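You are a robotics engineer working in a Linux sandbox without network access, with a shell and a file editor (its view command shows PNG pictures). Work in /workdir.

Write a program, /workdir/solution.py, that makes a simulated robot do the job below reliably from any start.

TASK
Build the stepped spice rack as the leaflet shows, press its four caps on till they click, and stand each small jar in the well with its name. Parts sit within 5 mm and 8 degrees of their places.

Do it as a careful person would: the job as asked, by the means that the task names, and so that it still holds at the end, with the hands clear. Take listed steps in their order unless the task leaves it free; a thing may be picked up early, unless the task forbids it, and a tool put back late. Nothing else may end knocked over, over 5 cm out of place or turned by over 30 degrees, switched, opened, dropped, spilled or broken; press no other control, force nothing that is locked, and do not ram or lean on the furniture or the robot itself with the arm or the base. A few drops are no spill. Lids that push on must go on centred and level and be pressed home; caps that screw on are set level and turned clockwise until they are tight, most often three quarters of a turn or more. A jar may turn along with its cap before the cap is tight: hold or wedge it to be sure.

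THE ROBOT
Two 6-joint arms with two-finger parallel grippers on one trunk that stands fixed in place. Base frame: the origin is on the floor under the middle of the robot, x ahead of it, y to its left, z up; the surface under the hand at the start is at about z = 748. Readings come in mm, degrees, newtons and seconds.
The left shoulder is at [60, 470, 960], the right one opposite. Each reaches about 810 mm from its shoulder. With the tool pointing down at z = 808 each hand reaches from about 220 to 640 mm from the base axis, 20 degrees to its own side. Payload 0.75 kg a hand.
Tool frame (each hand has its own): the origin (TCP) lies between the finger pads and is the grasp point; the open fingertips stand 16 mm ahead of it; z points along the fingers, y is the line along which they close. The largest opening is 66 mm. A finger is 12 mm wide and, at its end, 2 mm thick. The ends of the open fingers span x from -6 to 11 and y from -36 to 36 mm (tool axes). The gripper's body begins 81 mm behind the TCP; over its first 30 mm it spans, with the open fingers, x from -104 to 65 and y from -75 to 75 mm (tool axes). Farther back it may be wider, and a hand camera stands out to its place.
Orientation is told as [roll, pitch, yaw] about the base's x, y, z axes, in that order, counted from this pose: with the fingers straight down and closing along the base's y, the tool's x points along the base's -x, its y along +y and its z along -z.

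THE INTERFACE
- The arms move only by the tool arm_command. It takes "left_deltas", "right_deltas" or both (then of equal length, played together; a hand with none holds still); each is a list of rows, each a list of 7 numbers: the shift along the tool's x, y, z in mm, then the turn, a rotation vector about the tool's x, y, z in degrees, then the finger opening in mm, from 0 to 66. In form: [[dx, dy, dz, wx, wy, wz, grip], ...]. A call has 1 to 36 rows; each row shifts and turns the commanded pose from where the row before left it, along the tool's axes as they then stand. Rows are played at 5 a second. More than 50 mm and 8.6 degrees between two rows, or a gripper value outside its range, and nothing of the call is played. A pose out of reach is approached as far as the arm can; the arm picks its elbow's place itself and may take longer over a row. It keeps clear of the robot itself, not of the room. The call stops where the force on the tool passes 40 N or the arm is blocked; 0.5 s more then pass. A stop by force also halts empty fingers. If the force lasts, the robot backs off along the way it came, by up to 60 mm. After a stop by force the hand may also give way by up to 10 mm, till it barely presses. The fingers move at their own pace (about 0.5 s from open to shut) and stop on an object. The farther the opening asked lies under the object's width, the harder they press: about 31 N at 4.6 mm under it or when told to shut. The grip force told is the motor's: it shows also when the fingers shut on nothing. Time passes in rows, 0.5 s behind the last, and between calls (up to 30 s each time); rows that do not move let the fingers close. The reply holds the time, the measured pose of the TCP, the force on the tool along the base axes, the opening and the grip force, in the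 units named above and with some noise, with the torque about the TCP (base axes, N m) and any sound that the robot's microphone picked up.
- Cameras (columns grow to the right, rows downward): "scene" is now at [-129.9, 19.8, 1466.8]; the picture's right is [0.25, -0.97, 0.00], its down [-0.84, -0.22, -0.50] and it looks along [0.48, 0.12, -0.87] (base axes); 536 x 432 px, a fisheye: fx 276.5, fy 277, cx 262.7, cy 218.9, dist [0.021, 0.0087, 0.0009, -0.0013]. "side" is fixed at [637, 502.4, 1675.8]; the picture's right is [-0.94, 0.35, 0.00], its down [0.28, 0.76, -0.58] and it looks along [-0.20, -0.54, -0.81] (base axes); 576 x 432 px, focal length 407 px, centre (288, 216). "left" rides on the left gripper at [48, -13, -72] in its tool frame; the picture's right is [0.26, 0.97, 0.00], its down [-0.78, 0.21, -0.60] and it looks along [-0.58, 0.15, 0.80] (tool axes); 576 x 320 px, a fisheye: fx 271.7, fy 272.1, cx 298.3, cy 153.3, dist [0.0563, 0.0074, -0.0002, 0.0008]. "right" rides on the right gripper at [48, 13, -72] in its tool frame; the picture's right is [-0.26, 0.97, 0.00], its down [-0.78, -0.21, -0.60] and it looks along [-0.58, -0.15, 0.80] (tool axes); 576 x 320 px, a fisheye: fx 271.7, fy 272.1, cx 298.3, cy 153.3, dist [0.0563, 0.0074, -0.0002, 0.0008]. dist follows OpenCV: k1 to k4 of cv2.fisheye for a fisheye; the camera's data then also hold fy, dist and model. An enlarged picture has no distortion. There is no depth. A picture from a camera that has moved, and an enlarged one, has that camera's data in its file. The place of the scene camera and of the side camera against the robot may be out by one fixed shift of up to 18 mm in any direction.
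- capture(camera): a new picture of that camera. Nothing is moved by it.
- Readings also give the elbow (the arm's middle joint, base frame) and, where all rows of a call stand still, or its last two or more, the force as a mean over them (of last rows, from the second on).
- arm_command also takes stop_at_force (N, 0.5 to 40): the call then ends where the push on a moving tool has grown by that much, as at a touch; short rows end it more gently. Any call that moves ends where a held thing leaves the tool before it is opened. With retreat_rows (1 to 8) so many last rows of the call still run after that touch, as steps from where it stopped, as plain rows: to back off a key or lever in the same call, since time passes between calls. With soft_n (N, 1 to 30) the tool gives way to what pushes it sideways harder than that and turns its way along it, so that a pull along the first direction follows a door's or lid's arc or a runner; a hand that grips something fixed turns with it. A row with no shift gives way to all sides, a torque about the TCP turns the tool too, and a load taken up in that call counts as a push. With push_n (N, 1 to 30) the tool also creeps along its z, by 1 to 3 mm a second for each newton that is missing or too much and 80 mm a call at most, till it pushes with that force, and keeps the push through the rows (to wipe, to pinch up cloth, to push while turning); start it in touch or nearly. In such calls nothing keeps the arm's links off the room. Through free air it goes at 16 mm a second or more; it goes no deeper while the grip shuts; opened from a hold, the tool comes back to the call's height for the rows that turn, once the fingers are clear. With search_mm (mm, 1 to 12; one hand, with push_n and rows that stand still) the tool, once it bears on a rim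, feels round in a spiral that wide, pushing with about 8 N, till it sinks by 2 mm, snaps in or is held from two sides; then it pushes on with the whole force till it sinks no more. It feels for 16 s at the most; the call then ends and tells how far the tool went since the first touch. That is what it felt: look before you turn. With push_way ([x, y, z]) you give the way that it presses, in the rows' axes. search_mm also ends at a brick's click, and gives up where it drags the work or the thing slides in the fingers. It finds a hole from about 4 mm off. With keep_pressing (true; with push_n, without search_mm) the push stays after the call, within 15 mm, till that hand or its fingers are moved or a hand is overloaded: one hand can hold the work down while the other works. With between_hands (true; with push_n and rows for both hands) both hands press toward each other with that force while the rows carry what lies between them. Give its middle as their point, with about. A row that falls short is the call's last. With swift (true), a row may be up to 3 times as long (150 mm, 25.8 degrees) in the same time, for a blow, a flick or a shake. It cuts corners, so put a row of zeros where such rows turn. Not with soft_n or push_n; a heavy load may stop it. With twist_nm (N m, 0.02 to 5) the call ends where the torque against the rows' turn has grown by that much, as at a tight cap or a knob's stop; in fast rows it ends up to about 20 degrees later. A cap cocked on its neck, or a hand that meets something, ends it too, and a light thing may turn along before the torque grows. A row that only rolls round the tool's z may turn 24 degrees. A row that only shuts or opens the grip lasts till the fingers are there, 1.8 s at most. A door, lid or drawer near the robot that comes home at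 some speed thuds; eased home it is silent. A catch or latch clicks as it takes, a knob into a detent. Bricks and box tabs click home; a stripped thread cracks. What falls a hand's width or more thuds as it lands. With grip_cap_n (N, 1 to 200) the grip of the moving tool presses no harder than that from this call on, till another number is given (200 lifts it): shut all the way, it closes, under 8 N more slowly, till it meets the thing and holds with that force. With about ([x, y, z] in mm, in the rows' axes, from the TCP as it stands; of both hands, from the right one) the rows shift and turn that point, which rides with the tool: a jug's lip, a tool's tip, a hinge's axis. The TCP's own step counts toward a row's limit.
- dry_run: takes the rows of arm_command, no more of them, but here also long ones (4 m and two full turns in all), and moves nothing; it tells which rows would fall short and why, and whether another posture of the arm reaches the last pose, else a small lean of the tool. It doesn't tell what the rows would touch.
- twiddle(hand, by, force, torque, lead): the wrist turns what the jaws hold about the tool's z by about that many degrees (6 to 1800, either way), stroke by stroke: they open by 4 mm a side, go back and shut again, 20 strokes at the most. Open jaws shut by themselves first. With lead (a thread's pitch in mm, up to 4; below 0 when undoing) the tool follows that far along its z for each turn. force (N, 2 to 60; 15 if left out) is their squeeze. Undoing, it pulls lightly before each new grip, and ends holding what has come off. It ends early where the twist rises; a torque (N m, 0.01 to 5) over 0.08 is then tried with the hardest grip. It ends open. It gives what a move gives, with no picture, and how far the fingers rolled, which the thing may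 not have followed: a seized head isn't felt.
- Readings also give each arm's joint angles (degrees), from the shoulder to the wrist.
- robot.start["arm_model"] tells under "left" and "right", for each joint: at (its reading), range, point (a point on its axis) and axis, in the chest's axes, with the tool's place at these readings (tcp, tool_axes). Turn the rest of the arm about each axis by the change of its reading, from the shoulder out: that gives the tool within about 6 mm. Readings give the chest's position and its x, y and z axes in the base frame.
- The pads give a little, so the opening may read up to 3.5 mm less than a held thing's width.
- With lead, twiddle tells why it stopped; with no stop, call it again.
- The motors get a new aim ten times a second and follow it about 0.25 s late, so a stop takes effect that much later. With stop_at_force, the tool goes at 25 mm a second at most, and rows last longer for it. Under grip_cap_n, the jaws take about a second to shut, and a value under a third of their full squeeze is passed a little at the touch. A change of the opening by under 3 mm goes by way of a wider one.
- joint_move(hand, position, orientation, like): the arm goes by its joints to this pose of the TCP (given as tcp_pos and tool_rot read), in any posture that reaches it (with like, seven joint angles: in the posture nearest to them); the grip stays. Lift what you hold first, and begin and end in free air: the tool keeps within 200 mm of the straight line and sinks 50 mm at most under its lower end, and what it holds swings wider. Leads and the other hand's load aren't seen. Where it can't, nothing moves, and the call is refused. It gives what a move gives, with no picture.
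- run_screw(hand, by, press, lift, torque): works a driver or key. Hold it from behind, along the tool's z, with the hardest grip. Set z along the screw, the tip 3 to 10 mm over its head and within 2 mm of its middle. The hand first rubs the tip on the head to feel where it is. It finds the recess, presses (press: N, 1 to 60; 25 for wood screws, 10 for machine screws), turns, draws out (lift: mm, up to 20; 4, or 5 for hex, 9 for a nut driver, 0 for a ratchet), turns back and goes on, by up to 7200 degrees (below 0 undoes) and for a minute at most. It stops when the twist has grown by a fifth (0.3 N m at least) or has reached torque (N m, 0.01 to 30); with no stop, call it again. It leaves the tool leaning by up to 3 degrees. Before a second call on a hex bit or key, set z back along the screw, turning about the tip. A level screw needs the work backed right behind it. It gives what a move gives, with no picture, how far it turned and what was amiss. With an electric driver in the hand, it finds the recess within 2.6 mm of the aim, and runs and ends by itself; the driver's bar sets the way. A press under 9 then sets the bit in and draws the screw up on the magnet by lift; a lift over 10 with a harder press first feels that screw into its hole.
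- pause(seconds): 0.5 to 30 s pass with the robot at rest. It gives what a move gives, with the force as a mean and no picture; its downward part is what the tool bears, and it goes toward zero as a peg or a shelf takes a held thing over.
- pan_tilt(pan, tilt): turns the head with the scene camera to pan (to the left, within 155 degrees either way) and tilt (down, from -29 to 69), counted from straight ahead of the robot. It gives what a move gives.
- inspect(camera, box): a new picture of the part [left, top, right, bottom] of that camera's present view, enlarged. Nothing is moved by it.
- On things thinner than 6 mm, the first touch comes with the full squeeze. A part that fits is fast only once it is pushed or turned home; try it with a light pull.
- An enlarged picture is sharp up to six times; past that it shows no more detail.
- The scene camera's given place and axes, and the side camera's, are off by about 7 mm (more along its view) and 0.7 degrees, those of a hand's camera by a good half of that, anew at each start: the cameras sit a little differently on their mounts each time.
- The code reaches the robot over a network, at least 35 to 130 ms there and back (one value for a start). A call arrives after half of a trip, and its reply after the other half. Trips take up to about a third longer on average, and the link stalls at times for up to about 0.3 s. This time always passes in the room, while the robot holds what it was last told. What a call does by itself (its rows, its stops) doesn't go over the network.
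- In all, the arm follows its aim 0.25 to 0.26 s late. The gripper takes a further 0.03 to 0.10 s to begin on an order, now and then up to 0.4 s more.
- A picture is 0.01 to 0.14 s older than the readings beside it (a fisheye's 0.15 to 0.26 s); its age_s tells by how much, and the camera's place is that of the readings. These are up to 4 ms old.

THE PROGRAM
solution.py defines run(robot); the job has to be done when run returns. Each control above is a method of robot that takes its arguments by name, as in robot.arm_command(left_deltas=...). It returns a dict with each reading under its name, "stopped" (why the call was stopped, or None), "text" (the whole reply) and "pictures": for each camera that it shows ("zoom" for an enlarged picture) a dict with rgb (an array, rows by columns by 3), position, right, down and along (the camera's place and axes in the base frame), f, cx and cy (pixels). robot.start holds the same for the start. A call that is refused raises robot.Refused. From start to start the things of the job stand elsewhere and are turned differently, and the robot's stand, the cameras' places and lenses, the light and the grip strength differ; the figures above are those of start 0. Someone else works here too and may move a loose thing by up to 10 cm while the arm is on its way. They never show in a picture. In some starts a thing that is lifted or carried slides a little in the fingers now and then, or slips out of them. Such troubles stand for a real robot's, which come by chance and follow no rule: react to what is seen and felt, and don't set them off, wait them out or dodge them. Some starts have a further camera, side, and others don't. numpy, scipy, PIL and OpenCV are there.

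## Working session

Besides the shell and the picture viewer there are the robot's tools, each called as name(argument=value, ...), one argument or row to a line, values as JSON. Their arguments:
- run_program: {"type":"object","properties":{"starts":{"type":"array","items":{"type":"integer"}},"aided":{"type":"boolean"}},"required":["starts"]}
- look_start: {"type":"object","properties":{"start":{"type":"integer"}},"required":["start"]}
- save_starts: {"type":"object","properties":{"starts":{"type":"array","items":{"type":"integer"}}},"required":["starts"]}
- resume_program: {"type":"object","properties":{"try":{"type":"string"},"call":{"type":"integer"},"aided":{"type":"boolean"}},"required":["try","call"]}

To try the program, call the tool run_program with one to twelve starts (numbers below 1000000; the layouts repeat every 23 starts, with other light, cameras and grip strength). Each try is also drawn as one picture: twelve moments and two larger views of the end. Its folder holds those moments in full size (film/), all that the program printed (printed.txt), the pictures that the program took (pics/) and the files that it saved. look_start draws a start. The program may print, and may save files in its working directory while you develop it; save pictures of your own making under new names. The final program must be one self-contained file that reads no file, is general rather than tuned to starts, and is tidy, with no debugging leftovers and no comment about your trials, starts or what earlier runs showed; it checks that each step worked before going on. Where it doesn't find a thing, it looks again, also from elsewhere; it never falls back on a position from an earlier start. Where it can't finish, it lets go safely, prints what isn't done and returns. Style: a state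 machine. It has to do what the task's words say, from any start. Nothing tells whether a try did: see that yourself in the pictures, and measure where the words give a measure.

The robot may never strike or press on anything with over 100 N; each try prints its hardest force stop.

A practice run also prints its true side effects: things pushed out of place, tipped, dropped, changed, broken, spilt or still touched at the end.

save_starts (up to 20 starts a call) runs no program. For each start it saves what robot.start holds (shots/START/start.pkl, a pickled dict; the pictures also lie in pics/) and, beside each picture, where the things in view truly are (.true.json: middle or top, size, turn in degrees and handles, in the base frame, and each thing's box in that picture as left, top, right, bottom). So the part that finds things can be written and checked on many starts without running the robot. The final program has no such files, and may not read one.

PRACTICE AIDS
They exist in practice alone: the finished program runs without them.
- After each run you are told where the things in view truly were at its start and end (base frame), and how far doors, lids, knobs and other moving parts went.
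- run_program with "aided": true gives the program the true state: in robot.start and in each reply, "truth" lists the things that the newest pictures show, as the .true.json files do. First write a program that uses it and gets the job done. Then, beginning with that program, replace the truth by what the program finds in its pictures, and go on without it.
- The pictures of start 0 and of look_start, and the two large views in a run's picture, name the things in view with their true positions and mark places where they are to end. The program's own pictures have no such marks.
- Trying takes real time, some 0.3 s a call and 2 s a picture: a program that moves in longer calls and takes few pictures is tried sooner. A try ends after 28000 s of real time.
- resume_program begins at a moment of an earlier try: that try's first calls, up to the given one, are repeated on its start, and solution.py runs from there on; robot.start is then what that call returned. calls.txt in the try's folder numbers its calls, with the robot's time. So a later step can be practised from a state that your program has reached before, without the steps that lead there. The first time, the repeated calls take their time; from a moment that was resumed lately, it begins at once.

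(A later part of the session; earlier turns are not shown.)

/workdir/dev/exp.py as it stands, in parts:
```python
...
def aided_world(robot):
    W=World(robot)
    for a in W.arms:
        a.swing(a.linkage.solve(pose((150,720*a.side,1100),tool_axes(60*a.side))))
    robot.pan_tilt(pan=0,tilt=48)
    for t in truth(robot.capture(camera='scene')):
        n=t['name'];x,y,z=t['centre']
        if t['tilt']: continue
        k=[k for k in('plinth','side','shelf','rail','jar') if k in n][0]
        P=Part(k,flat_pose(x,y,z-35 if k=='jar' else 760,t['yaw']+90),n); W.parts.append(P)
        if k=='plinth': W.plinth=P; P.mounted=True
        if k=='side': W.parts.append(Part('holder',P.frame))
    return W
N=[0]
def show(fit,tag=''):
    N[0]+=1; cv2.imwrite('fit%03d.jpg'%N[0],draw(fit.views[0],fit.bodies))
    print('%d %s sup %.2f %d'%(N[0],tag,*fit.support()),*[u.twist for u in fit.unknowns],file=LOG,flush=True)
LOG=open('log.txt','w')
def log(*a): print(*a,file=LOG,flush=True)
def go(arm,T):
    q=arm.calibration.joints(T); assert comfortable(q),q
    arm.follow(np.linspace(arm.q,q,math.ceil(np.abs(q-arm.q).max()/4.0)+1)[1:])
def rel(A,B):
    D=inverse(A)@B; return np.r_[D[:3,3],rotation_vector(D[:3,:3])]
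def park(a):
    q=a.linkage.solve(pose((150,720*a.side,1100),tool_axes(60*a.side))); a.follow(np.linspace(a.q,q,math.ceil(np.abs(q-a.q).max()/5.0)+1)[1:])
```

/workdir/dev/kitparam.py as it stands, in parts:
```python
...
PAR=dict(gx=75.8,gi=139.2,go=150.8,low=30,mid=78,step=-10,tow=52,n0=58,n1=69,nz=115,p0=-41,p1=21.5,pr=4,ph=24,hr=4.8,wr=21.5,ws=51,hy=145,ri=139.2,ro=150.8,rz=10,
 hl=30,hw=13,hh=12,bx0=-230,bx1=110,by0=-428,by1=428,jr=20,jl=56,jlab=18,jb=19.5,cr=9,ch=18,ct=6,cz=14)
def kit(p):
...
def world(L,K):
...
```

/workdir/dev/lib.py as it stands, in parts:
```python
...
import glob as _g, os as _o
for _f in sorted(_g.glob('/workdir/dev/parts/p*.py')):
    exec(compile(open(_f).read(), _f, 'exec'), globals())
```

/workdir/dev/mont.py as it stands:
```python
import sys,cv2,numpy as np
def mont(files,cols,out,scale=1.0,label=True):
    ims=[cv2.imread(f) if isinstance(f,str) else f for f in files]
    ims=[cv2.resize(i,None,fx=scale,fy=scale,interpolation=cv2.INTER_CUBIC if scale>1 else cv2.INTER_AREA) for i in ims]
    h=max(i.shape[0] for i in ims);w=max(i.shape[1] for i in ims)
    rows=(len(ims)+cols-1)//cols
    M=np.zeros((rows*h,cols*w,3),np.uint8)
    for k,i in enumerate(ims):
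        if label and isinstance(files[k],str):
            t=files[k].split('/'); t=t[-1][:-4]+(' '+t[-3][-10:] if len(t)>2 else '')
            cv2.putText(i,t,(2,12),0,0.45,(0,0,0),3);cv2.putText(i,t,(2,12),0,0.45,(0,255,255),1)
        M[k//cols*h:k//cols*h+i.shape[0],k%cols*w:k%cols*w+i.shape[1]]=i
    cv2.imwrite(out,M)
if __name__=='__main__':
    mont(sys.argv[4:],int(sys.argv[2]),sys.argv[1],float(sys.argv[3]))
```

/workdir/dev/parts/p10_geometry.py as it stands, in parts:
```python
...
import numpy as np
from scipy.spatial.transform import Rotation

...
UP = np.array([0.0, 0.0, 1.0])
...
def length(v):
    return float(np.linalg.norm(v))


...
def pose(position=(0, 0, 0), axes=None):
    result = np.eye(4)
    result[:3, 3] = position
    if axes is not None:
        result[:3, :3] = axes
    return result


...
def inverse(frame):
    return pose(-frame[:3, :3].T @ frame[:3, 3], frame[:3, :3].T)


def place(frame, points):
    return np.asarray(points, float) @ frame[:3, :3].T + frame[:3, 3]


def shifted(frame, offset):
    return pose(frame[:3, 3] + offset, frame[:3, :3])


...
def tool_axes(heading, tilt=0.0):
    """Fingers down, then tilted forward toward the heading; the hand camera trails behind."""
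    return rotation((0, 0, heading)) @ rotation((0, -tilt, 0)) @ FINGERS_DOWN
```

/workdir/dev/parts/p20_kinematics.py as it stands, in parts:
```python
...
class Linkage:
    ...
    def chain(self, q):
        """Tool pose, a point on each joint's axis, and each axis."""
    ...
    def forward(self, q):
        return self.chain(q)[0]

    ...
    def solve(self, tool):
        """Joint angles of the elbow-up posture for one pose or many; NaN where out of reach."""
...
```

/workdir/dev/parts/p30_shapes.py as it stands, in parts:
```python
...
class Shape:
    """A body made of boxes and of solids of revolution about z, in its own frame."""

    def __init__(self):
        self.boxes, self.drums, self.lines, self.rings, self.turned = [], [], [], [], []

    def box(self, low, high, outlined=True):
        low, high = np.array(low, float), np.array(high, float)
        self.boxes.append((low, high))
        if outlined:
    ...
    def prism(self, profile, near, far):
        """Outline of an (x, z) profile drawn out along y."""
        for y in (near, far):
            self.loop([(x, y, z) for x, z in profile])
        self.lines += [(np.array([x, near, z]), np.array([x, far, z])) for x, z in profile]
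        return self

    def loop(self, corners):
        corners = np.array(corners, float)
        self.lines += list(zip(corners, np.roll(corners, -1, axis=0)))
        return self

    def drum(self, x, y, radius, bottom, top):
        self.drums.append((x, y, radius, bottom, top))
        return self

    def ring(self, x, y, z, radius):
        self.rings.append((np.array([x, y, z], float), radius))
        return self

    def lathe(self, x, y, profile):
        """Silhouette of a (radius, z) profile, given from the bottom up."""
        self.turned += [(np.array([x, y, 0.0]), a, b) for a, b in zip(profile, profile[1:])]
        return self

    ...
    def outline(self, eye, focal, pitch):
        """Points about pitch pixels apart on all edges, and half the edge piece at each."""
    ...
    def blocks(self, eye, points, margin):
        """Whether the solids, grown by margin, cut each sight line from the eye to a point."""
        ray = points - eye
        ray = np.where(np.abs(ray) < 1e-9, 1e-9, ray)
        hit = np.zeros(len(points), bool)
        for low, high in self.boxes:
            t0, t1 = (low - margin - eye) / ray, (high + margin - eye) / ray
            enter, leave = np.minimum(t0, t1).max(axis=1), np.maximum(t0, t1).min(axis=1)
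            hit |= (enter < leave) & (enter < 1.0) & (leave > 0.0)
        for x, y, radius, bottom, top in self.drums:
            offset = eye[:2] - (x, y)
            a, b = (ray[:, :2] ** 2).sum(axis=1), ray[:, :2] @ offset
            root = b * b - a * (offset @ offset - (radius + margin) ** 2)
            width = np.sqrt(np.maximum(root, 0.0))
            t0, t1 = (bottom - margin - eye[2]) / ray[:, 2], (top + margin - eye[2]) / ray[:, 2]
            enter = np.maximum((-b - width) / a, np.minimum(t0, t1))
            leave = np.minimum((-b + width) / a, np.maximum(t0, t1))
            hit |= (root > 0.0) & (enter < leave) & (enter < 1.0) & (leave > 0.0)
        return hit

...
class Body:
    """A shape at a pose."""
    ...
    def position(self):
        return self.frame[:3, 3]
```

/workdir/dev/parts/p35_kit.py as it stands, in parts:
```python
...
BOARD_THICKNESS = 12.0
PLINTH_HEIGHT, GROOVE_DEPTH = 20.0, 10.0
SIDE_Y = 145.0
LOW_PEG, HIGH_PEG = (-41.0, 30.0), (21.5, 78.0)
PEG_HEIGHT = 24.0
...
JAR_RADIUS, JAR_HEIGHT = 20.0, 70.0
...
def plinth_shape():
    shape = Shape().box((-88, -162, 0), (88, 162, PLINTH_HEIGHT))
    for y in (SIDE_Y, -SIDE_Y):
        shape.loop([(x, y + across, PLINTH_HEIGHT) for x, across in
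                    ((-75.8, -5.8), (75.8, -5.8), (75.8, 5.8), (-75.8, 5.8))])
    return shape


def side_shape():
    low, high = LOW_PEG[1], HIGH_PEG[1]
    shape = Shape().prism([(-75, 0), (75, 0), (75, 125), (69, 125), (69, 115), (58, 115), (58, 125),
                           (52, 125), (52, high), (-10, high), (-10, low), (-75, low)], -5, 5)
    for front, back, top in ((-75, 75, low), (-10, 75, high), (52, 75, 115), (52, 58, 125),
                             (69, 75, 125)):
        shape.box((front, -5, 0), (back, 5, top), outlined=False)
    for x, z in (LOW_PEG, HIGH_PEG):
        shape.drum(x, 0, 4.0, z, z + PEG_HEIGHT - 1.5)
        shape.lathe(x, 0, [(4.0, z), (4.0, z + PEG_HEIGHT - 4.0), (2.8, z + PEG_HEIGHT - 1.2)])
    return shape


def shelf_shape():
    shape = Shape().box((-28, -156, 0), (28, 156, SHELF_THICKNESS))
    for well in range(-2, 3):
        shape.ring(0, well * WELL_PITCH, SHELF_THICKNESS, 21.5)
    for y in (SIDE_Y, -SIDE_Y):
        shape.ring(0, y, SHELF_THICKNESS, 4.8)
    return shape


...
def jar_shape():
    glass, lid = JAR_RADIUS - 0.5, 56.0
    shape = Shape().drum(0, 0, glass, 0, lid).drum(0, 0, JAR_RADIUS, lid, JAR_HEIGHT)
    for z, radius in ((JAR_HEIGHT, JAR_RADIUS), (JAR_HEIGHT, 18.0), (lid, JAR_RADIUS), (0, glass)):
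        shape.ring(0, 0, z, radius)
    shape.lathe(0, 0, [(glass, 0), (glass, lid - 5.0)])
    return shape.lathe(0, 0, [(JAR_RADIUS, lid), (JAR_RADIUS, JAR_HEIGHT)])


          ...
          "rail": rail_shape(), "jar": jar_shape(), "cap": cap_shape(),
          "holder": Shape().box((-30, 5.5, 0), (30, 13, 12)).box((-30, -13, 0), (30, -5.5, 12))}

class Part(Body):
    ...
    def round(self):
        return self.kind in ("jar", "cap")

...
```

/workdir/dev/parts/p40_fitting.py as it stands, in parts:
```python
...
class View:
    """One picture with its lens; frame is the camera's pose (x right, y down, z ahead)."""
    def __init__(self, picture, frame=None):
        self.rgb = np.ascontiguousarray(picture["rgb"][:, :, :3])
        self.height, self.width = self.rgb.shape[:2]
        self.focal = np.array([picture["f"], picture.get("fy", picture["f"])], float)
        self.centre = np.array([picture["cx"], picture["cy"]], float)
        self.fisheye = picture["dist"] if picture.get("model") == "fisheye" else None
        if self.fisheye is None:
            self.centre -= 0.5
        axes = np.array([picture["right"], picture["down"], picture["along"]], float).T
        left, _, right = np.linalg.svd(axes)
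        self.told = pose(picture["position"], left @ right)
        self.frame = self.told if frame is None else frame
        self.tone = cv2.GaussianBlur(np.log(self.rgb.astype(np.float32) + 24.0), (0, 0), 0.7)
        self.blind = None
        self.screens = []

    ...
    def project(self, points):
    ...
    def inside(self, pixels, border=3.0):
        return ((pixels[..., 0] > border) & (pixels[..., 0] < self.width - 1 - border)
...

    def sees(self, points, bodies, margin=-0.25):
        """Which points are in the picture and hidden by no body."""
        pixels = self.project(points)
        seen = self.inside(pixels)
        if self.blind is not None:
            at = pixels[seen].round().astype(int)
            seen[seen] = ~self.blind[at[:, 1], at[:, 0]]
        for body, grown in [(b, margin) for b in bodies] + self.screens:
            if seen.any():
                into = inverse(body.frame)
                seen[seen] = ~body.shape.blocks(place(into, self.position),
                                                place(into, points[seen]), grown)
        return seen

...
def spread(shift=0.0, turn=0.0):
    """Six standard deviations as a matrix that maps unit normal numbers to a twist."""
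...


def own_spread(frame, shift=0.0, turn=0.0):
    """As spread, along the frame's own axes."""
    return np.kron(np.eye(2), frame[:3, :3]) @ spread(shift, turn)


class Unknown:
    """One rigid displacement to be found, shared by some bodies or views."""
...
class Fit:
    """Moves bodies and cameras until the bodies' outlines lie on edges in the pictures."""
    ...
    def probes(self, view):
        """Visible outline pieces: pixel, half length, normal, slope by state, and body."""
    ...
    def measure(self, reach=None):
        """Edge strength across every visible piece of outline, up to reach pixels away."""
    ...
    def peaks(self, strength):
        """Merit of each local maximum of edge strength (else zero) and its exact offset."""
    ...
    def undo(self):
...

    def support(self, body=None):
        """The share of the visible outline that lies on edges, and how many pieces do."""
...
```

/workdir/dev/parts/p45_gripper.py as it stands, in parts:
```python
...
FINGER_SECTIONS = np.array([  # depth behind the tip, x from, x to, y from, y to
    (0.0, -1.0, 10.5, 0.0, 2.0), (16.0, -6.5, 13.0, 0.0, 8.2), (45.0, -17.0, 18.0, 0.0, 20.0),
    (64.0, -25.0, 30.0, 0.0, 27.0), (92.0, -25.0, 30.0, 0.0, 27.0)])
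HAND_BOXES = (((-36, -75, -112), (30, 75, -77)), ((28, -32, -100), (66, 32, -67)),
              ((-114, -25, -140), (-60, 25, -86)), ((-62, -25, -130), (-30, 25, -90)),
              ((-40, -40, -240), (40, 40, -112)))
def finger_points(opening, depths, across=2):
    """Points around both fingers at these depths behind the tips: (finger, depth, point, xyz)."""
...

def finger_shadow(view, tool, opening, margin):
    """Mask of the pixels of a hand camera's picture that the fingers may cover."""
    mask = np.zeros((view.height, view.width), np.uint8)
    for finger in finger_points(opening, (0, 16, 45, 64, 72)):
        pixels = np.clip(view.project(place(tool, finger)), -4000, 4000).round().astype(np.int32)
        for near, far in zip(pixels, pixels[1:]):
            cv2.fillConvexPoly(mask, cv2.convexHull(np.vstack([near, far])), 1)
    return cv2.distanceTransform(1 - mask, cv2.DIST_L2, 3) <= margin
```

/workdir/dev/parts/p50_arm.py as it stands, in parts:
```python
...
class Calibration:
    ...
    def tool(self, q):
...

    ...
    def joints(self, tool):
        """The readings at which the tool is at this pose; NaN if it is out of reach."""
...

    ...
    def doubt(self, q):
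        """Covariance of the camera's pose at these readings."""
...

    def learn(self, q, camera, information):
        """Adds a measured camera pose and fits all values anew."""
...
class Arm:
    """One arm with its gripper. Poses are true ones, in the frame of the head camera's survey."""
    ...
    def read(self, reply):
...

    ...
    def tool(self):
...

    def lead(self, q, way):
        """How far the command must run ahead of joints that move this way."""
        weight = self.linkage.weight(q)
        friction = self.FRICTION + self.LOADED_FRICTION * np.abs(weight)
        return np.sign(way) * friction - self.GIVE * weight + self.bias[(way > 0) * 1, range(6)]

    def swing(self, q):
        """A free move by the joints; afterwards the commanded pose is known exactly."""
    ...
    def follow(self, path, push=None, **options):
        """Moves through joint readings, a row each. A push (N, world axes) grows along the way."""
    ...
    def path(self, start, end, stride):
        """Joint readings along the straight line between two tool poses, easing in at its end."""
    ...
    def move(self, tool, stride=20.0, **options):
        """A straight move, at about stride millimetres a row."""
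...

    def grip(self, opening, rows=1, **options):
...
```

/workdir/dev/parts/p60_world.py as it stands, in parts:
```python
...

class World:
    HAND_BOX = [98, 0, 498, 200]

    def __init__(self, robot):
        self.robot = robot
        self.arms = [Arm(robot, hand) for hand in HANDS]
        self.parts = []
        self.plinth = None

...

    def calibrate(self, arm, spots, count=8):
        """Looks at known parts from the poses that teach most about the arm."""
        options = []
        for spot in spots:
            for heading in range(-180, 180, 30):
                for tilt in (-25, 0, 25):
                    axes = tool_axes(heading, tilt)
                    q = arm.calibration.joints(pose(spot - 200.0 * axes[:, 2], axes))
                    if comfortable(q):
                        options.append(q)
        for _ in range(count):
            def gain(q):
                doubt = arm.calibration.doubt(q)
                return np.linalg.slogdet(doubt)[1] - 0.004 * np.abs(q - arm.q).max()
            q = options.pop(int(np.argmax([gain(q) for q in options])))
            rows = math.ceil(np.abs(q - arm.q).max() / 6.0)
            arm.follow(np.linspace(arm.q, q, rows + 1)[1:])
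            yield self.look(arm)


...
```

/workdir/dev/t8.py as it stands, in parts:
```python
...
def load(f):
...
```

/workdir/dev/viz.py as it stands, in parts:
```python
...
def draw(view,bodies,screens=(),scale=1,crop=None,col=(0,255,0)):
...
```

View /workdir/v/a.png

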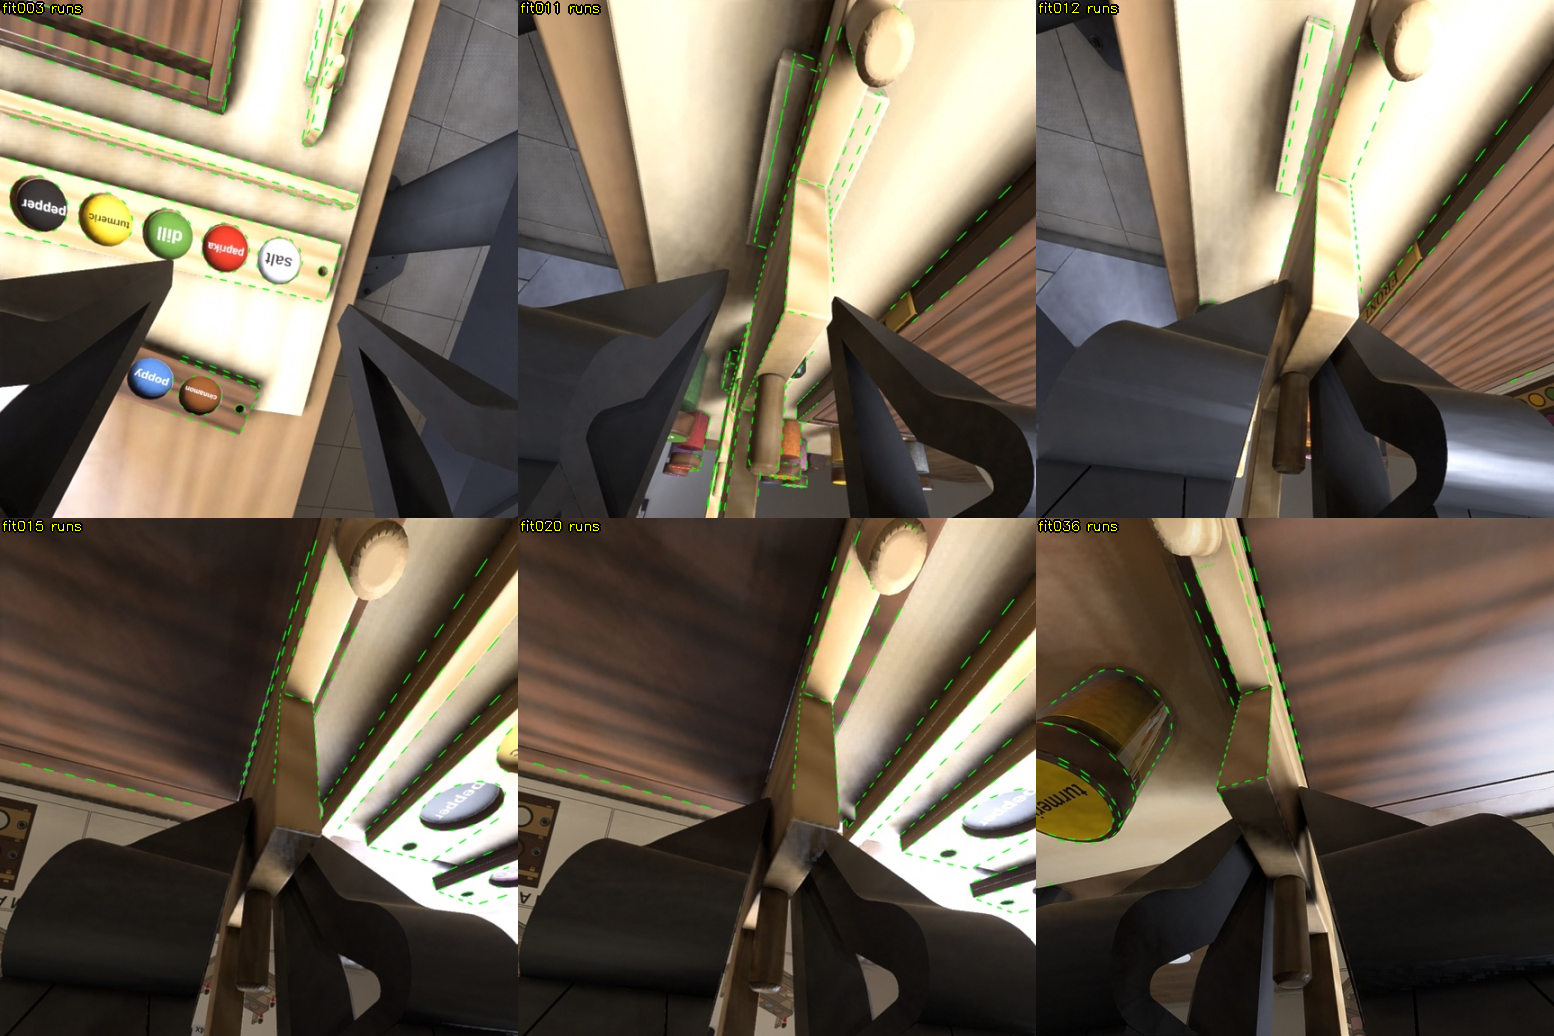

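```bash
cd /workdir
cat > dev/t13.py <<'E'
import sys; sys.path.insert(0,'/workdir/dev')
from kitparam import *
out=pickle.load(open('/workdir/dev/views.pkl','rb'))
print([(k,len(v)) for k,v in out.items()])
E
python3 dev/t13.py; cat dev/t5.py | head -50
```

```text
[(('007_start0', 'scene'), 8), (('007_start0', 'left'), 21), (('007_start0', 'right'), 20), (('007_start22', 'scene'), 8), (('007_start22', 'left'), 20), (('007_start22', 'right'), 20), (('007_start13', 'scene'), 8), (('007_start13', 'left'), 21), (('007_start13', 'right'), 21)]
import sys; sys.path.insert(0,'/workdir/dev')
from kitparam import *
def crude(h):
    m=np.zeros((576,576),np.uint8)
    for P in ([(0,140),(195,130),(195,215),(0,560)],[(410,230),(435,195),(576,290),(576,576),(470,576)]):
        cv2.fillPoly(m,[np.array(P)],1)
    return (m if h=='left' else m[:,::-1])>0
out={}
for run in ['007_start0','007_start22','007_start13']:
  L=pickle.load(open(f'/workdir/runs/{run}/log.pkl','rb')); B=world(L,kit(PAR))
  S=[b for b in B if b.name in('plinth','side','shelf','rail') and abs(wrap(yaw_of(b.frame)*4))<1]
  V=[View(pic(e)) for e in pics(L,'zoom','scene')]
  U=Unknown(V,spread(12,.7)); F=Fit(V,S,[U],[b for b in B if b not in S]).run(); print(run,U.twist,F.support())
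  out[run,'scene']=[(v,) for v in V]
  for h in HANDS:
    res=[]
    for e in pics(L,'zoom',h):
        v=View(pic(e)); v.blind=crude(h); T=read(e['state'],h); t=time.time()
        S2=S+[b for b in B if b.name=='jar']
        U=Unknown(v,spread(9,3),T[:3,3]-60*T[:3,2]); F=Fit([v],S2,[U],[b for b in B if b not in S2]).run(4000)
        s=F.support()
        tw=twist_between(T,v.frame@inverse(v.told)@T)
        if run=='007_start22': print(h,tw,'%.2f %d'%s,'%.1f'%(time.time()-t),LK[h].solve(T).round(0))
        if s[0]>.6 and s[1]>60: res.append((v,T,e))
    out[run,h]=res; print(h,len(res))
pickle.dump(out,open('/workdir/dev/views.pkl','wb'))
```

```bash
cd /workdir; ls runs/008_start0/pics | grep png | tr '\n' ' '; python3 dev/mont.py v/a.png 5 0.5 $(ls runs/008_start0/pics/*zoom*.png | tail -15)
```

```text
000_left.png 000_right.png 000_scene.png 000_side.png 005_scene.png 006_zoom.png 007_zoom.png 008_zoom.png 009_zoom.png 010_zoom.png 014_zoom.png 015_zoom.png 016_zoom.png 018_zoom.png 019_zoom.png 020_zoom.png 025_zoom.png 026_zoom.png 027_zoom.png 029_zoom.png 030_zoom.png 031_zoom.png 036_zoom.png 041_zoom.png 046_zoom.png 051_zoom.png 053_left.png 054_zoom.png 059_zoom.png 060_zoom.png 
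```

View /workdir/v/a.png

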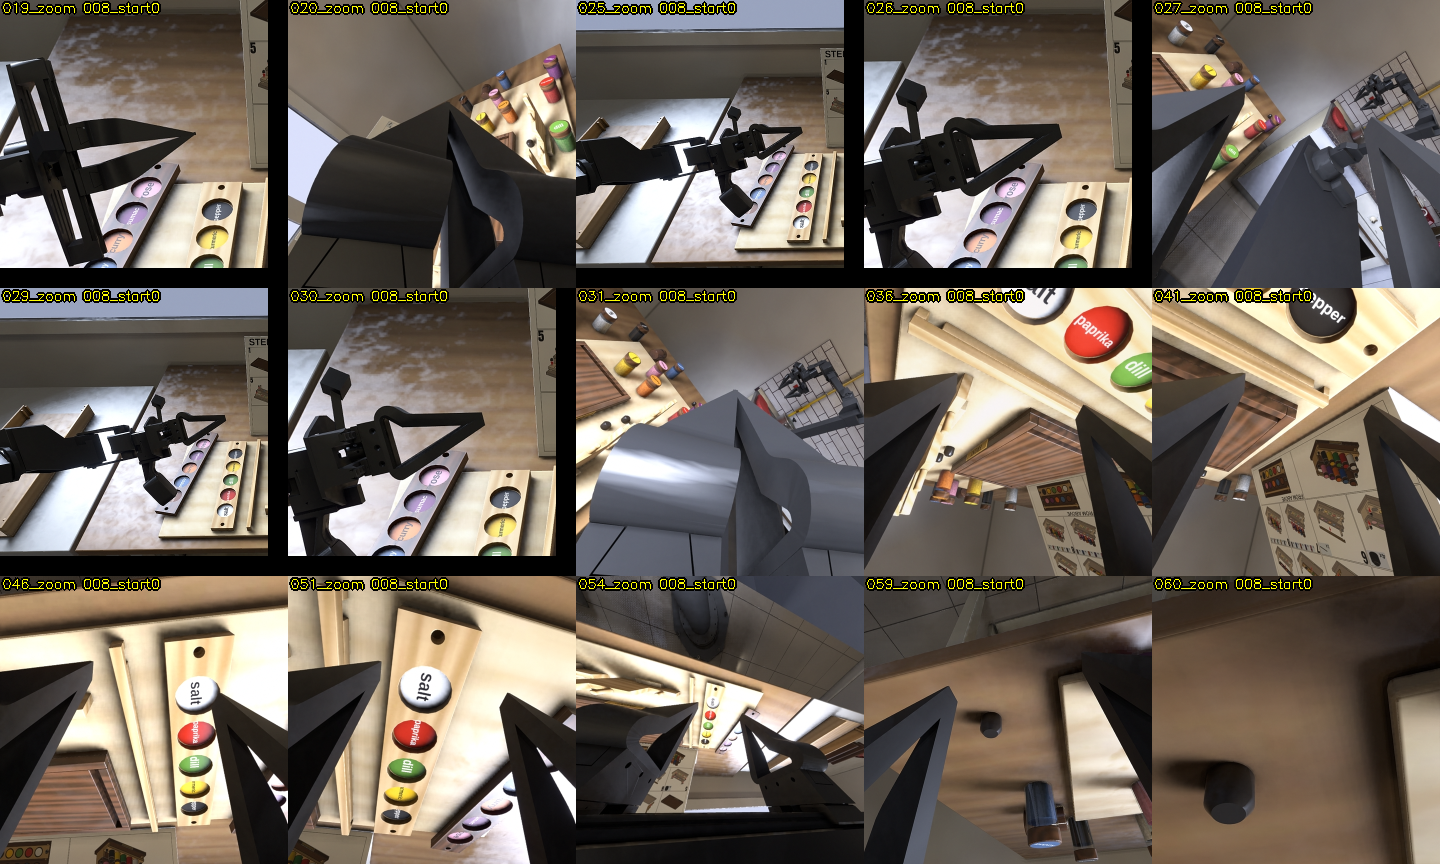

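```bash
cd /workdir; cat > dev/t13.py <<'E'
import sys; sys.path.insert(0,'/workdir/dev')
from kitparam import *
out=pickle.load(open('/workdir/dev/views.pkl','rb'))
PAR.update(wz=6,lr=20,gz=8,pc=3,hw=15,hi=5.5,sw=28,sl=156,st=14,rl=158,rw=5,rh=20,pw=88,pl=162,pt=20,sx=75,sy=5,top=125,jh=70,jz=0,nk=51)
def kit2(p):
    K=kit(p); g=type('P',(),p)
    s=K['plinth']=Shape().box((-g.pw,-g.pl,0),(g.pw,g.pl,g.pt))
    for k in (1,-1): s.loop([(-g.gx,k*g.gi,g.pt),(g.gx,k*g.gi,g.pt),(g.gx,k*g.go,g.pt),(-g.gx,k*g.go,g.pt)])
    s=K['side']=Shape().prism([(-g.sx,0),(g.sx,0),(g.sx,g.top),(g.n1,g.top),(g.n1,g.nz),(g.n0,g.nz),(g.n0,g.top),(g.tow,g.top),(g.tow,g.mid),(g.step,g.mid),(g.step,g.low),(-g.sx,g.low)],-g.sy,g.sy)
    for a,b,t in [(-g.sx,g.sx,g.low),(g.step,g.sx,g.mid),(g.tow,g.sx,g.nz),(g.tow,g.n0,g.top),(g.n1,g.sx,g.top)]: s.box((a,-g.sy,0),(b,g.sy,t),False)
    for x,z in [(g.p0,g.low),(g.p1,g.mid)]: s.drum(x,0,g.pr,z,z+g.ph-1.5).lathe(x,0,[(g.pr,z),(g.pr,z+g.ph-1.5)]).ring(x,0,z+g.ph,g.pc)
    s=K['shelf']=Shape().box((-g.sw,-g.sl,0),(g.sw,g.sl,g.st))
    for k in range(-2,3): s.ring(0,k*g.ws,g.st,g.wr)
    for k in (1,-1): s.ring(0,k*g.hy,g.st,g.hr)
    K['holder']=Shape().box((-g.hl,g.hi,0),(g.hl,g.hw,g.hh)).box((-g.hl,-g.hw,0),(g.hl,-g.hi,g.hh))
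    K['jar']=Shape().drum(0,0,g.jb,0,g.jl).drum(0,0,g.jr,g.jl,g.jh).ring(0,0,g.jh,g.jr).ring(0,0,g.jh,g.jlab).ring(0,0,g.jl,g.jr).ring(0,0,g.jz,g.jb).lathe(0,0,[(g.jb,2),(g.jb,g.jl-7)]).lathe(0,0,[(g.jr,g.jl),(g.jr,g.jh)])
    return K
names='gx gi go low mid step tow n0 n1 nz p0 p1 pr ph pc hr wr ws hy ri ro rz hl hw hi hh jr jl jlab jb jz sw sl st pw pl pt sx sy top'.split()
runs={}
for run in ['007_start0','007_start22','007_start13']:
    L=pickle.load(open(f'/workdir/runs/{run}/log.pkl','rb')); B=[b for b in world(L,kit2(PAR)) if b.name!='board']
    runs[run]=(B,[r[0] for h in HANDS for r in out[run,h]])
for it in range(3):
    K=kit2(PAR); Ks={n:kit2({**PAR,n:PAR[n]+.01}) for n in names}; A=np.zeros((len(names),)*2); b=np.zeros(len(names))
    for run,(B,V) in runs.items():
        for x in B: x.shape=K[x.name]
        F=Fit(V,B,[Unknown(x,spread((.5,.5,0),(0,0,.3*(x.name!='jar')))) for x in B]).run(0)
        for v in V:
            U=Unknown(v,spread(1,.3)); F=Fit([v],B,[U]).run(0)
            slope,st=F.measure(7); merit,off=F.peaks(st); px,al,no,_,ow=F.probes(v)
            w=merit*np.exp(-.5*(off/(3 if it==0 else 1.5))**2); k=w.argmax(1); r=np.arange(len(k)); w=w[r,k]; m=off[r,k]
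            S=np.zeros((len(px),len(names)))
            for i,x in enumerate(B):
                sel=np.where(ow==i)[0]
                if not len(sel): continue
                eye=place(inverse(x.frame),v.position); p0=v.project(place(x.frame,x.shape.outline(eye,v.focal[0],14.)[0]))
                idx=np.linalg.norm(px[sel][:,None]-p0[None],axis=2).argmin(1)
                for j,n in enumerate(names):
                    p1=Ks[n][x.name].outline(eye,v.focal[0],14.)[0]
                    if len(p1)==len(p0): S[sel,j]=np.clip(((v.project(place(x.frame,p1))-p0)[idx]*no[sel]).sum(1)*100,-8,8)
            C=np.linalg.inv((slope.T*w)@slope+np.eye(6)*.3); M=(S.T*w)@slope
            A+=(S.T*w)@S-M@C@M.T; b+=S.T@(w*m)-M@C@(slope.T@(w*m))
    C=np.linalg.inv(A+np.eye(len(names))*.5); d=C@b
    for n,x in zip(names,d): PAR[n]+=1.3*x
print(' '.join('%s=%.1f(%.2f)'%(n,PAR[n],s) for n,s in zip(names,np.sqrt(C.diagonal()))))
E
time python3 dev/t13.py
```

```text
gx=75.7(0.06) gi=139.7(0.02) go=150.6(0.02) low=29.6(0.05) mid=77.8(0.05) step=-10.2(0.04) tow=52.3(0.03) n0=58.0(0.04) n1=69.1(0.04) nz=115.0(0.08) p0=-42.2(0.04) p1=20.9(0.03) pr=3.9(0.02) ph=23.7(0.05) pc=3.5(0.02) hr=4.4(0.05) wr=21.0(0.02) ws=51.1(0.02) hy=145.3(0.08) ri=139.2(0.14) ro=151.4(0.13) rz=10.9(0.21) hl=29.8(0.04) hw=15.8(0.02) hi=5.6(0.03) hh=12.8(0.07) jr=19.8(0.02) jl=55.3(0.05) jlab=17.6(0.02) jb=18.4(0.02) jz=1.4(0.06) sw=27.9(0.02) sl=156.2(0.06) st=13.6(0.04) pw=87.7(0.02) pl=161.8(0.02) pt=19.8(0.03) sx=74.8(0.02) sy=4.8(0.01) top=125.0(0.05)
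real	7m59.969s
user	5m40.435s
sys	2m5.127s
```

```bash
cd /workdir
python3 - <<'E'
import re
def sub(f,*pairs):
    f='/workdir/dev/parts/'+f; s=open(f).read()
    for a,b in pairs:
        assert a in s,(f,a); s=s.replace(a,b)
    open(f,'w').write(s)
sub('p35_kit.py',("20.0, 10.0\nSIDE","20.0, 12.0\nSIDE"),("(-41.0, 30.0), (21.5, 78.0)","(-42.4, 30.0), (21.0, 78.0)"),
("((-75.8, -5.8), (75.8, -5.8), (75.8, 5.8), (-75.8, 5.8))","((-75.6, -5.5), (75.6, -5.5), (75.6, 5.5), (-75.6, 5.5))"),
("""z + PEG_HEIGHT - 1.5)
        shape.lathe(x, 0, [(4.0, z), (4.0, z + PEG_HEIGHT - 4.0), (2.8, z + PEG_HEIGHT - 1.2)])""","""z + PEG_HEIGHT - 0.5).ring(x, 0, z + PEG_HEIGHT - 0.2, 3.5)
        shape.lathe(x, 0, [(4.0, z), (4.0, z + PEG_HEIGHT - 1.0)])"""),
("SHELF_THICKNESS, 21.5)","SHELF_THICKNESS, 21.0)"),("SHELF_THICKNESS, 4.8)","SHELF_THICKNESS, 4.5)"),
("glass, lid = JAR_RADIUS - 0.5, 56.0","glass, lid = 18.6, 55.5"),("(JAR_HEIGHT, 18.0), (lid, JAR_RADIUS), (0, glass))","(JAR_HEIGHT, 17.6), (lid, JAR_RADIUS), (1, glass))"),
("[(glass, 0), (glass, lid - 5.0)]","[(glass, 2), (glass, lid - 6.0)]"),
("(-30, 5.5, 0), (30, 13, 12)).box((-30, -13, 0), (30, -5.5, 12))","(-30, 5.6, 0), (30, 16, 13)).box((-30, -16, 0), (30, -5.6, 13))"))
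sub('p30_shapes.py',("A body made of boxes and of solids of revolution about z, in its own frame.","A body made of boxes, convex hulls and solids of revolution about z, in its own frame."),
("        self.boxes, self.drums, self.lines, self.rings, self.turned = [], [], [], [], []\n","        self.boxes, self.drums, self.hulls = [], [], []\n        self.lines, self.rings, self.turned = [], [], []\n"),
("    def ring(self","""    def hull(self, points):
        self.hulls.append(np.unique(ConvexHull(points).equations.round(6), axis=0))
        return self

    def ring(self"""),
("        for x, y, radius, bottom, top in self.drums:\n            offset","""        for faces in self.hulls:
            rate = ray @ faces[:, :3].T + 1e-12
            t = (margin - faces[:, :3] @ eye - faces[:, 3]) / rate
            enter = np.where(rate < 0.0, t, -np.inf).max(axis=1)
            leave = np.where(rate > 0.0, t, np.inf).min(axis=1)
            hit |= (enter < leave) & (enter < 1.0) & (leave > 0.0)
        for x, y, radius, bottom, top in self.drums:
            offset"""))
sub('p10_geometry.py',("from scipy.spatial.transform","from scipy.spatial import ConvexHull\nfrom scipy.spatial.transform"))
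sub('p40_fitting.py',("        self.blind = None\n",""),("""        pixels = self.project(points)
        seen = self.inside(pixels)
        if self.blind is not None:
            at = pixels[seen].round().astype(int)
            seen[seen] = ~self.blind[at[:, 1], at[:, 0]]
""","""        seen = self.inside(self.project(points))
"""))
f='/workdir/dev/parts/p45_gripper.py'; s=open(f).read(); s=s[:s.index('def finger_shadow')]+'''def gripper_shape(opening, boxes):
    shape = Shape()
    for finger in finger_points(opening, FINGER_SECTIONS[:, 0]):
        for near, far in zip(finger, finger[1:]):
            shape.hull(np.vstack([near, far]))
    for low, high in boxes:
        shape.box(low, high, outlined=False)
    return shape


'''; open(f,'w').write(s)
sub('p50_arm.py',("    def lead(self",'''    def screens(self):
        """The arm as bodies that hide things from other cameras, each with a margin."""
        points = self.linkage.chain(self.q)[1]
        found = [(Body(gripper_shape(self.width, HAND_BOXES), self.tool), 3.0)]
        for start, end in zip(points[1:3], points[2:4]):
            axes = Rotation.align_vectors(end - start, UP)[0].as_matrix()
            link = Shape().drum(0, 0, 45.0, -40.0, length(end - start) + 40.0)
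            found.append((Body(link, pose(start, axes)), 10.0))
        return found

    def lead(self'''))
f='/workdir/dev/parts/p60_world.py'; s=open(f).read()
a=s.index('class World'); b=s.index('    def calibrate')
s=s[:a]+'''class Head:
    """The scene camera, which stays turned to the bench."""

    def __init__(self, robot):
        self.robot = robot
        robot.pan_tilt(pan=0.0, tilt=48.0)
        self.wide = View(robot.capture(camera="scene")["pictures"]["scene"])
        self.correction = np.eye(4)

    def zoom(self, point, radius):
        view = View(enlarge(self.robot, "scene", self.wide, point, radius))
        view.frame = self.correction @ view.told
        return view


def enlarge(robot, camera, wide, point, radius):
    """An enlarged picture of a square within the camera's view, around a ball."""
    size = np.array([wide.width, wide.height])
    half = radius * wide.focal[0] / length(point - wide.position)
    half = int(np.clip(half, wide.width / 12.0, wide.height / 2.0))
    centre = np.clip(wide.project(point).round().astype(int), half, size - half)
    box = [*(centre - half).tolist(), *(centre + half).tolist()]
    return robot.inspect(camera=camera, box=box)["pictures"]["zoom"]


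class World:
    def __init__(self, robot):
        self.robot = robot
        self.arms = [Arm(robot, hand) for hand in HANDS]
        self.head = Head(robot)
        self.parts = []
        self.plinth = None

    def rack(self):
        return [part for part in self.parts if part.mounted]

    def head_view(self, point, radius):
        view = self.head.zoom(point, radius)
        view.screens = [screen for arm in self.arms for screen in arm.screens()]
        return view

    def hand_view(self, arm):
        """A picture of the hand camera at its calibrated pose."""
        calibration = arm.calibration
        view = View(self.robot.capture(camera=arm.hand)["pictures"][arm.hand])
        arm.q = arm.linkage.solve(view.told @ inverse(calibration.mount))
        view.frame = calibration.camera(arm.tool)
        unsure = math.sqrt(calibration.covariance.diagonal()[calibration.MOUNT][:3].max())
        view.screens = [(Body(gripper_shape(arm.width, HAND_BOXES[:1]), arm.tool), 0.7 + unsure)]
        if arm.held:
            arm.held.frame = arm.tool @ inverse(arm.grasp)
        return view

    def look(self, arm, sought=(), shift=(1, 1, 0.5), turn=(0.3, 0.3, 0.5), slip=1.0, head=None):
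        """Measures the camera, the held part and the sought parts together."""
        view = self.hand_view(arm)
        views = [view] + ([self.head_view(*head)] if head else [])
        prior = arm.calibration.doubt(arm.q)
        held = [arm.held] if arm.held else []
        camera = Unknown([view] + held, np.linalg.cholesky(prior))
        unknowns = [camera]
        if held:
            scatter = own_spread(arm.tool, np.multiply((1.5, 0.6, 1.5), slip),
                                 np.multiply((0.8, 2.0, 0.8), slip))
            unknowns.append(Unknown(held, scatter, arm.tool[:3, 3]))
        if sought:
            unknowns.append(Unknown(list(sought), sought[0].scatter(shift, turn)))
        near = [p for p in self.parts if length(p.middle - view.position) < 520.0]
        wide = np.trace(prior[:3, :3]) > 25.0
        fit = Fit(views, near, unknowns).run(6000 if wide else 600)
        share, count = fit.support()
        fit.good = share > 0.55 and count > 25
        if not fit.good:
            fit.undo()
            return fit
        information = np.linalg.inv(camera.covariance) - np.linalg.inv(prior)
        arm.calibration.learn(arm.q, view.frame, information)
        if held:
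            arm.grasp = inverse(arm.held.frame) @ arm.tool
        return fit

'''+s[b:]
s=s.replace("pose(spot - 200.0 * axes[:, 2], axes))","pose(spot - 190.0 * axes[:, 2] + 50.0 * axes[:, 0], axes))")
open(f,'w').write(s)
f='/workdir/dev/exp.py'; s=open(f).read()
s=s.replace("    robot.pan_tilt(pan=0,tilt=48)\n","").replace("    return W\n","""    V=[W.head_view(W.plinth.position+(-60,y,0),230) for y in (300,0,-300)]
    U=Unknown(V,spread(12,.7)); f=Fit(V,W.parts,[U]).run(3000)
    Us=[Unknown(p,p.scatter((.5,.5,0),(0,0,.4))) for p in W.parts]; f=Fit(V,W.parts,[Unknown(V,spread(2,.2))]+Us).run(0); show(f,'head')
    W.head.correction=V[0].frame@inverse(V[0].told); W.head.wide.frame=W.head.correction@W.head.wide.told
    return W
""").replace("draw(fit.views[0],fit.bodies))","np.hstack([np.pad(i,((0,576-len(i)),(0,0),(0,0))) for i in [draw(v,fit.bodies) for v in fit.views]]))").replace("for u in fit.unknowns]","for u in fit.unknowns[:3]]")
open(f,'w').write(s)
E
cat > solution.py <<'E'
import sys; sys.path.insert(0,'/workdir/dev')
from exp import *
def run(robot):
    W=aided_world(robot); L,R=W.arms; rng=np.random.default_rng(int(W.plinth.position[0]))
    P=W.plinth
    sides=sorted([p for p in W.parts if p.kind=='side'],key=lambda p:-p.position[1])
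    for a,S in zip(W.arms,sides):
        go(a,pose((330,250*a.side,1020),tool_axes(-40*a.side)))
        for f in W.calibrate(a,[P.position+(-70,y*a.side,20) for y in (0,130)]+[P.position+(-130,220*a.side,0)]): show(f,'cal')
        log(a.calibration.values)
        g=pose((21,0,62),tool_axes(0,20 if a is L else 10))
        T=S.frame@g
        go(a,shifted(T,[0,0,110])); a.opening=40
        a.move(T@pose((0,0,-70))); show(W.look(a,[S],(.5,.5,0),(.3,0,.3)),'pre'); T=S.frame@g
        a.move(T,10); log('at',rel(T,a.tool))
        a.grip(0); log('width',a.width,rel(T,a.tool))
        a.held=S; a.grasp=inverse(S.frame)@a.tool
        a.move(shifted(a.tool,[0,0,40]),10); show(W.look(a,head=(a.held.middle,140)),'held'); log('grasp',rel(g,a.grasp),a.width)
        Gf=lambda: P.frame@pose((0,SIDE_Y*a.side,PLINTH_HEIGHT)); G=Gf()
        a.move(shifted(a.tool,[0,0,40]))
        a.move(shifted(G,[0,0,60])@a.grasp)
        def look(tag,slip=.5):
            show(W.look(a,W.rack(),(.7,.7,0),(0,0,.2),slip,head=(G[:3,3]+(0,-30*a.side,30),140)),tag); log('  seen',rel(Gf(),S.frame),'grasp',rel(g,a.grasp)); return Gf()
        def at(x,y,z): return a.calibration.joints(G@pose((x,y,z))@a.grasp)
        def state(): return rel(G,a.tool@inverse(a.grasp))
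        for trial in range(6):
            a.move(shifted(G,[0,0,8])@a.grasp,10); G=look('hover',1)
            dx,dy=(0,0) if trial==0 else rng.uniform(-2,2,2)
            a.move(G@pose((dx,dy,3))@a.grasp,5)
            a.follow([at(dx,dy,z) for z in (1.5,0,-1,-2,-3)],push=np.outer([0,0,.3,.6,1],[0,0,-5])); log('TRIAL',trial,np.array([dx,dy]),state(),a.force)
            if trial%2==0:
              for k in range(4):
                if state()[2]<-6.5: break
                amp=3+k//2*1.5; n=5; w=np.r_[np.linspace(0,1,n+1)[1:],np.linspace(1,-1,2*n+1)[1:],np.linspace(-1,0,n+1)[1:]]*amp
                z=min(state()[2],0)-3
                a.follow([at(dx+u*(k%2),dy+u*(1-k%2),z) for u in w],push=[0,0,-6]); log('   sweep',k,state(),a.force)
            elif state()[2]>-6.5:
                way=a.tool[:3,:3].T@[0,0,-1]; t=a.reply['time_s']
                a.read(robot.arm_command(**{a.hand+'_deltas':[[0]*7]*3},push_n=8,search_mm=5,push_way=way.tolist())); log('   search',state(),a.force,a.reply['time_s']-t,a.reply['stopped'],a.reply['text'][:300].split('time_s')[0]); a.aim=a.linkage.forward(a.q+a.lead(a.q,np.zeros(6)))
            e=state()
            if trial%2==0: a.follow([at(e[0],e[1],z) for z in np.linspace(e[2],e[2]-7,4)],push=[0,0,-4]); log('   seat',state(),a.force)
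            G=look('in',1.5)
            if trial<5:
                a.move(shifted(a.tool,[0,0,22]),6); log('   out',state())
                if trial%2: a.swing(a.q)
        a.grip(30); a.held=None
        a.move(shifted(a.tool,[0,0,70])); S.mounted=True
        a.move(shifted(a.tool,[-100,0,40])); park(a)
E
```

```text
(no output)
```

run_program(
  starts=[0],
  aided=true,
)

```text
start 0: the program ran to its end; ended at 337 s after 182 calls; force stops 0; side effects: none; picture: runs/016_start0/film.png
truly, at the start (base frame, mm): spice rack plinth middle [550.0, -60.0, 770.0], turned -90.0 degrees; stepped side middle [385.0, 30.0, 822.0], turned 180.0 degrees; stepped side middle [385.0, -150.0, 822.0], turned 180.0 degrees; small salt jar middle [710.0, -348.0, 783.0], turned -72.0 degrees; small paprika jar middle [345.0, -324.0, 795.0], turned -6.0 degrees; small dill jar middle [337.0, -137.0, 795.0], turned -169.0 degrees; small turmeric jar middle [550.0, -280.0, 795.0], turned -81.0 degrees; small pepper jar middle [681.0, -483.0, 783.0], turned -95.0 degrees; light jar shelf middle [490.0, 210.0, 767.0], turned 0.0 degrees; small cinnamon jar middle [598.0, -538.0, 768.0], turned -180.0 degrees; small poppy jar middle [505.0, -534.0, 783.0], turned 42.0 degrees; small curry jar middle [472.0, -296.0, 795.0], turned -166.0 degrees; small sumac jar middle [326.0, -439.0, 795.0], turned 131.0 degrees; small rose jar middle [515.0, -393.0, 795.0], turned 163.0 degrees; dark jar shelf middle [537.0, 336.0, 767.0], turned -11.0 degrees; notched rail middle [490.0, 143.0, 770.0], turned 0.0 degrees
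truly, at the end (base frame, mm): spice rack plinth middle [542.0, -62.0, 770.0], turned -92.0 degrees; stepped side middle [549.0, 83.0, 836.0], turned -92.0 degrees; stepped side middle [537.0, -207.0, 830.0], turned -92.0 degrees; small salt jar middle [710.0, -348.0, 783.0], turned -72.0 degrees; small paprika jar middle [345.0, -324.0, 795.0], turned -6.0 degrees; small dill jar middle [337.0, -137.0, 795.0], turned -169.0 degrees; small turmeric jar middle [550.0, -280.0, 795.0], turned -81.0 degrees; small pepper jar middle [681.0, -483.0, 783.0], turned -95.0 degrees; light jar shelf middle [490.0, 210.0, 767.0], turned 0.0 degrees; small cinnamon jar middle [598.0, -538.0, 768.0], turned -180.0 degrees; small poppy jar middle [505.0, -534.0, 783.0], turned 42.0 degrees; small curry jar middle [472.0, -296.0, 795.0], turned -166.0 degrees; small sumac jar middle [326.0, -439.0, 795.0], turned 131.0 degrees; small rose jar middle [515.0, -393.0, 795.0], turned 163.0 degrees; dark jar shelf middle [537.0, 336.0, 767.0], turned -11.0 degrees; notched rail middle [490.0, 143.0, 770.0], turned 0.0 degrees
```

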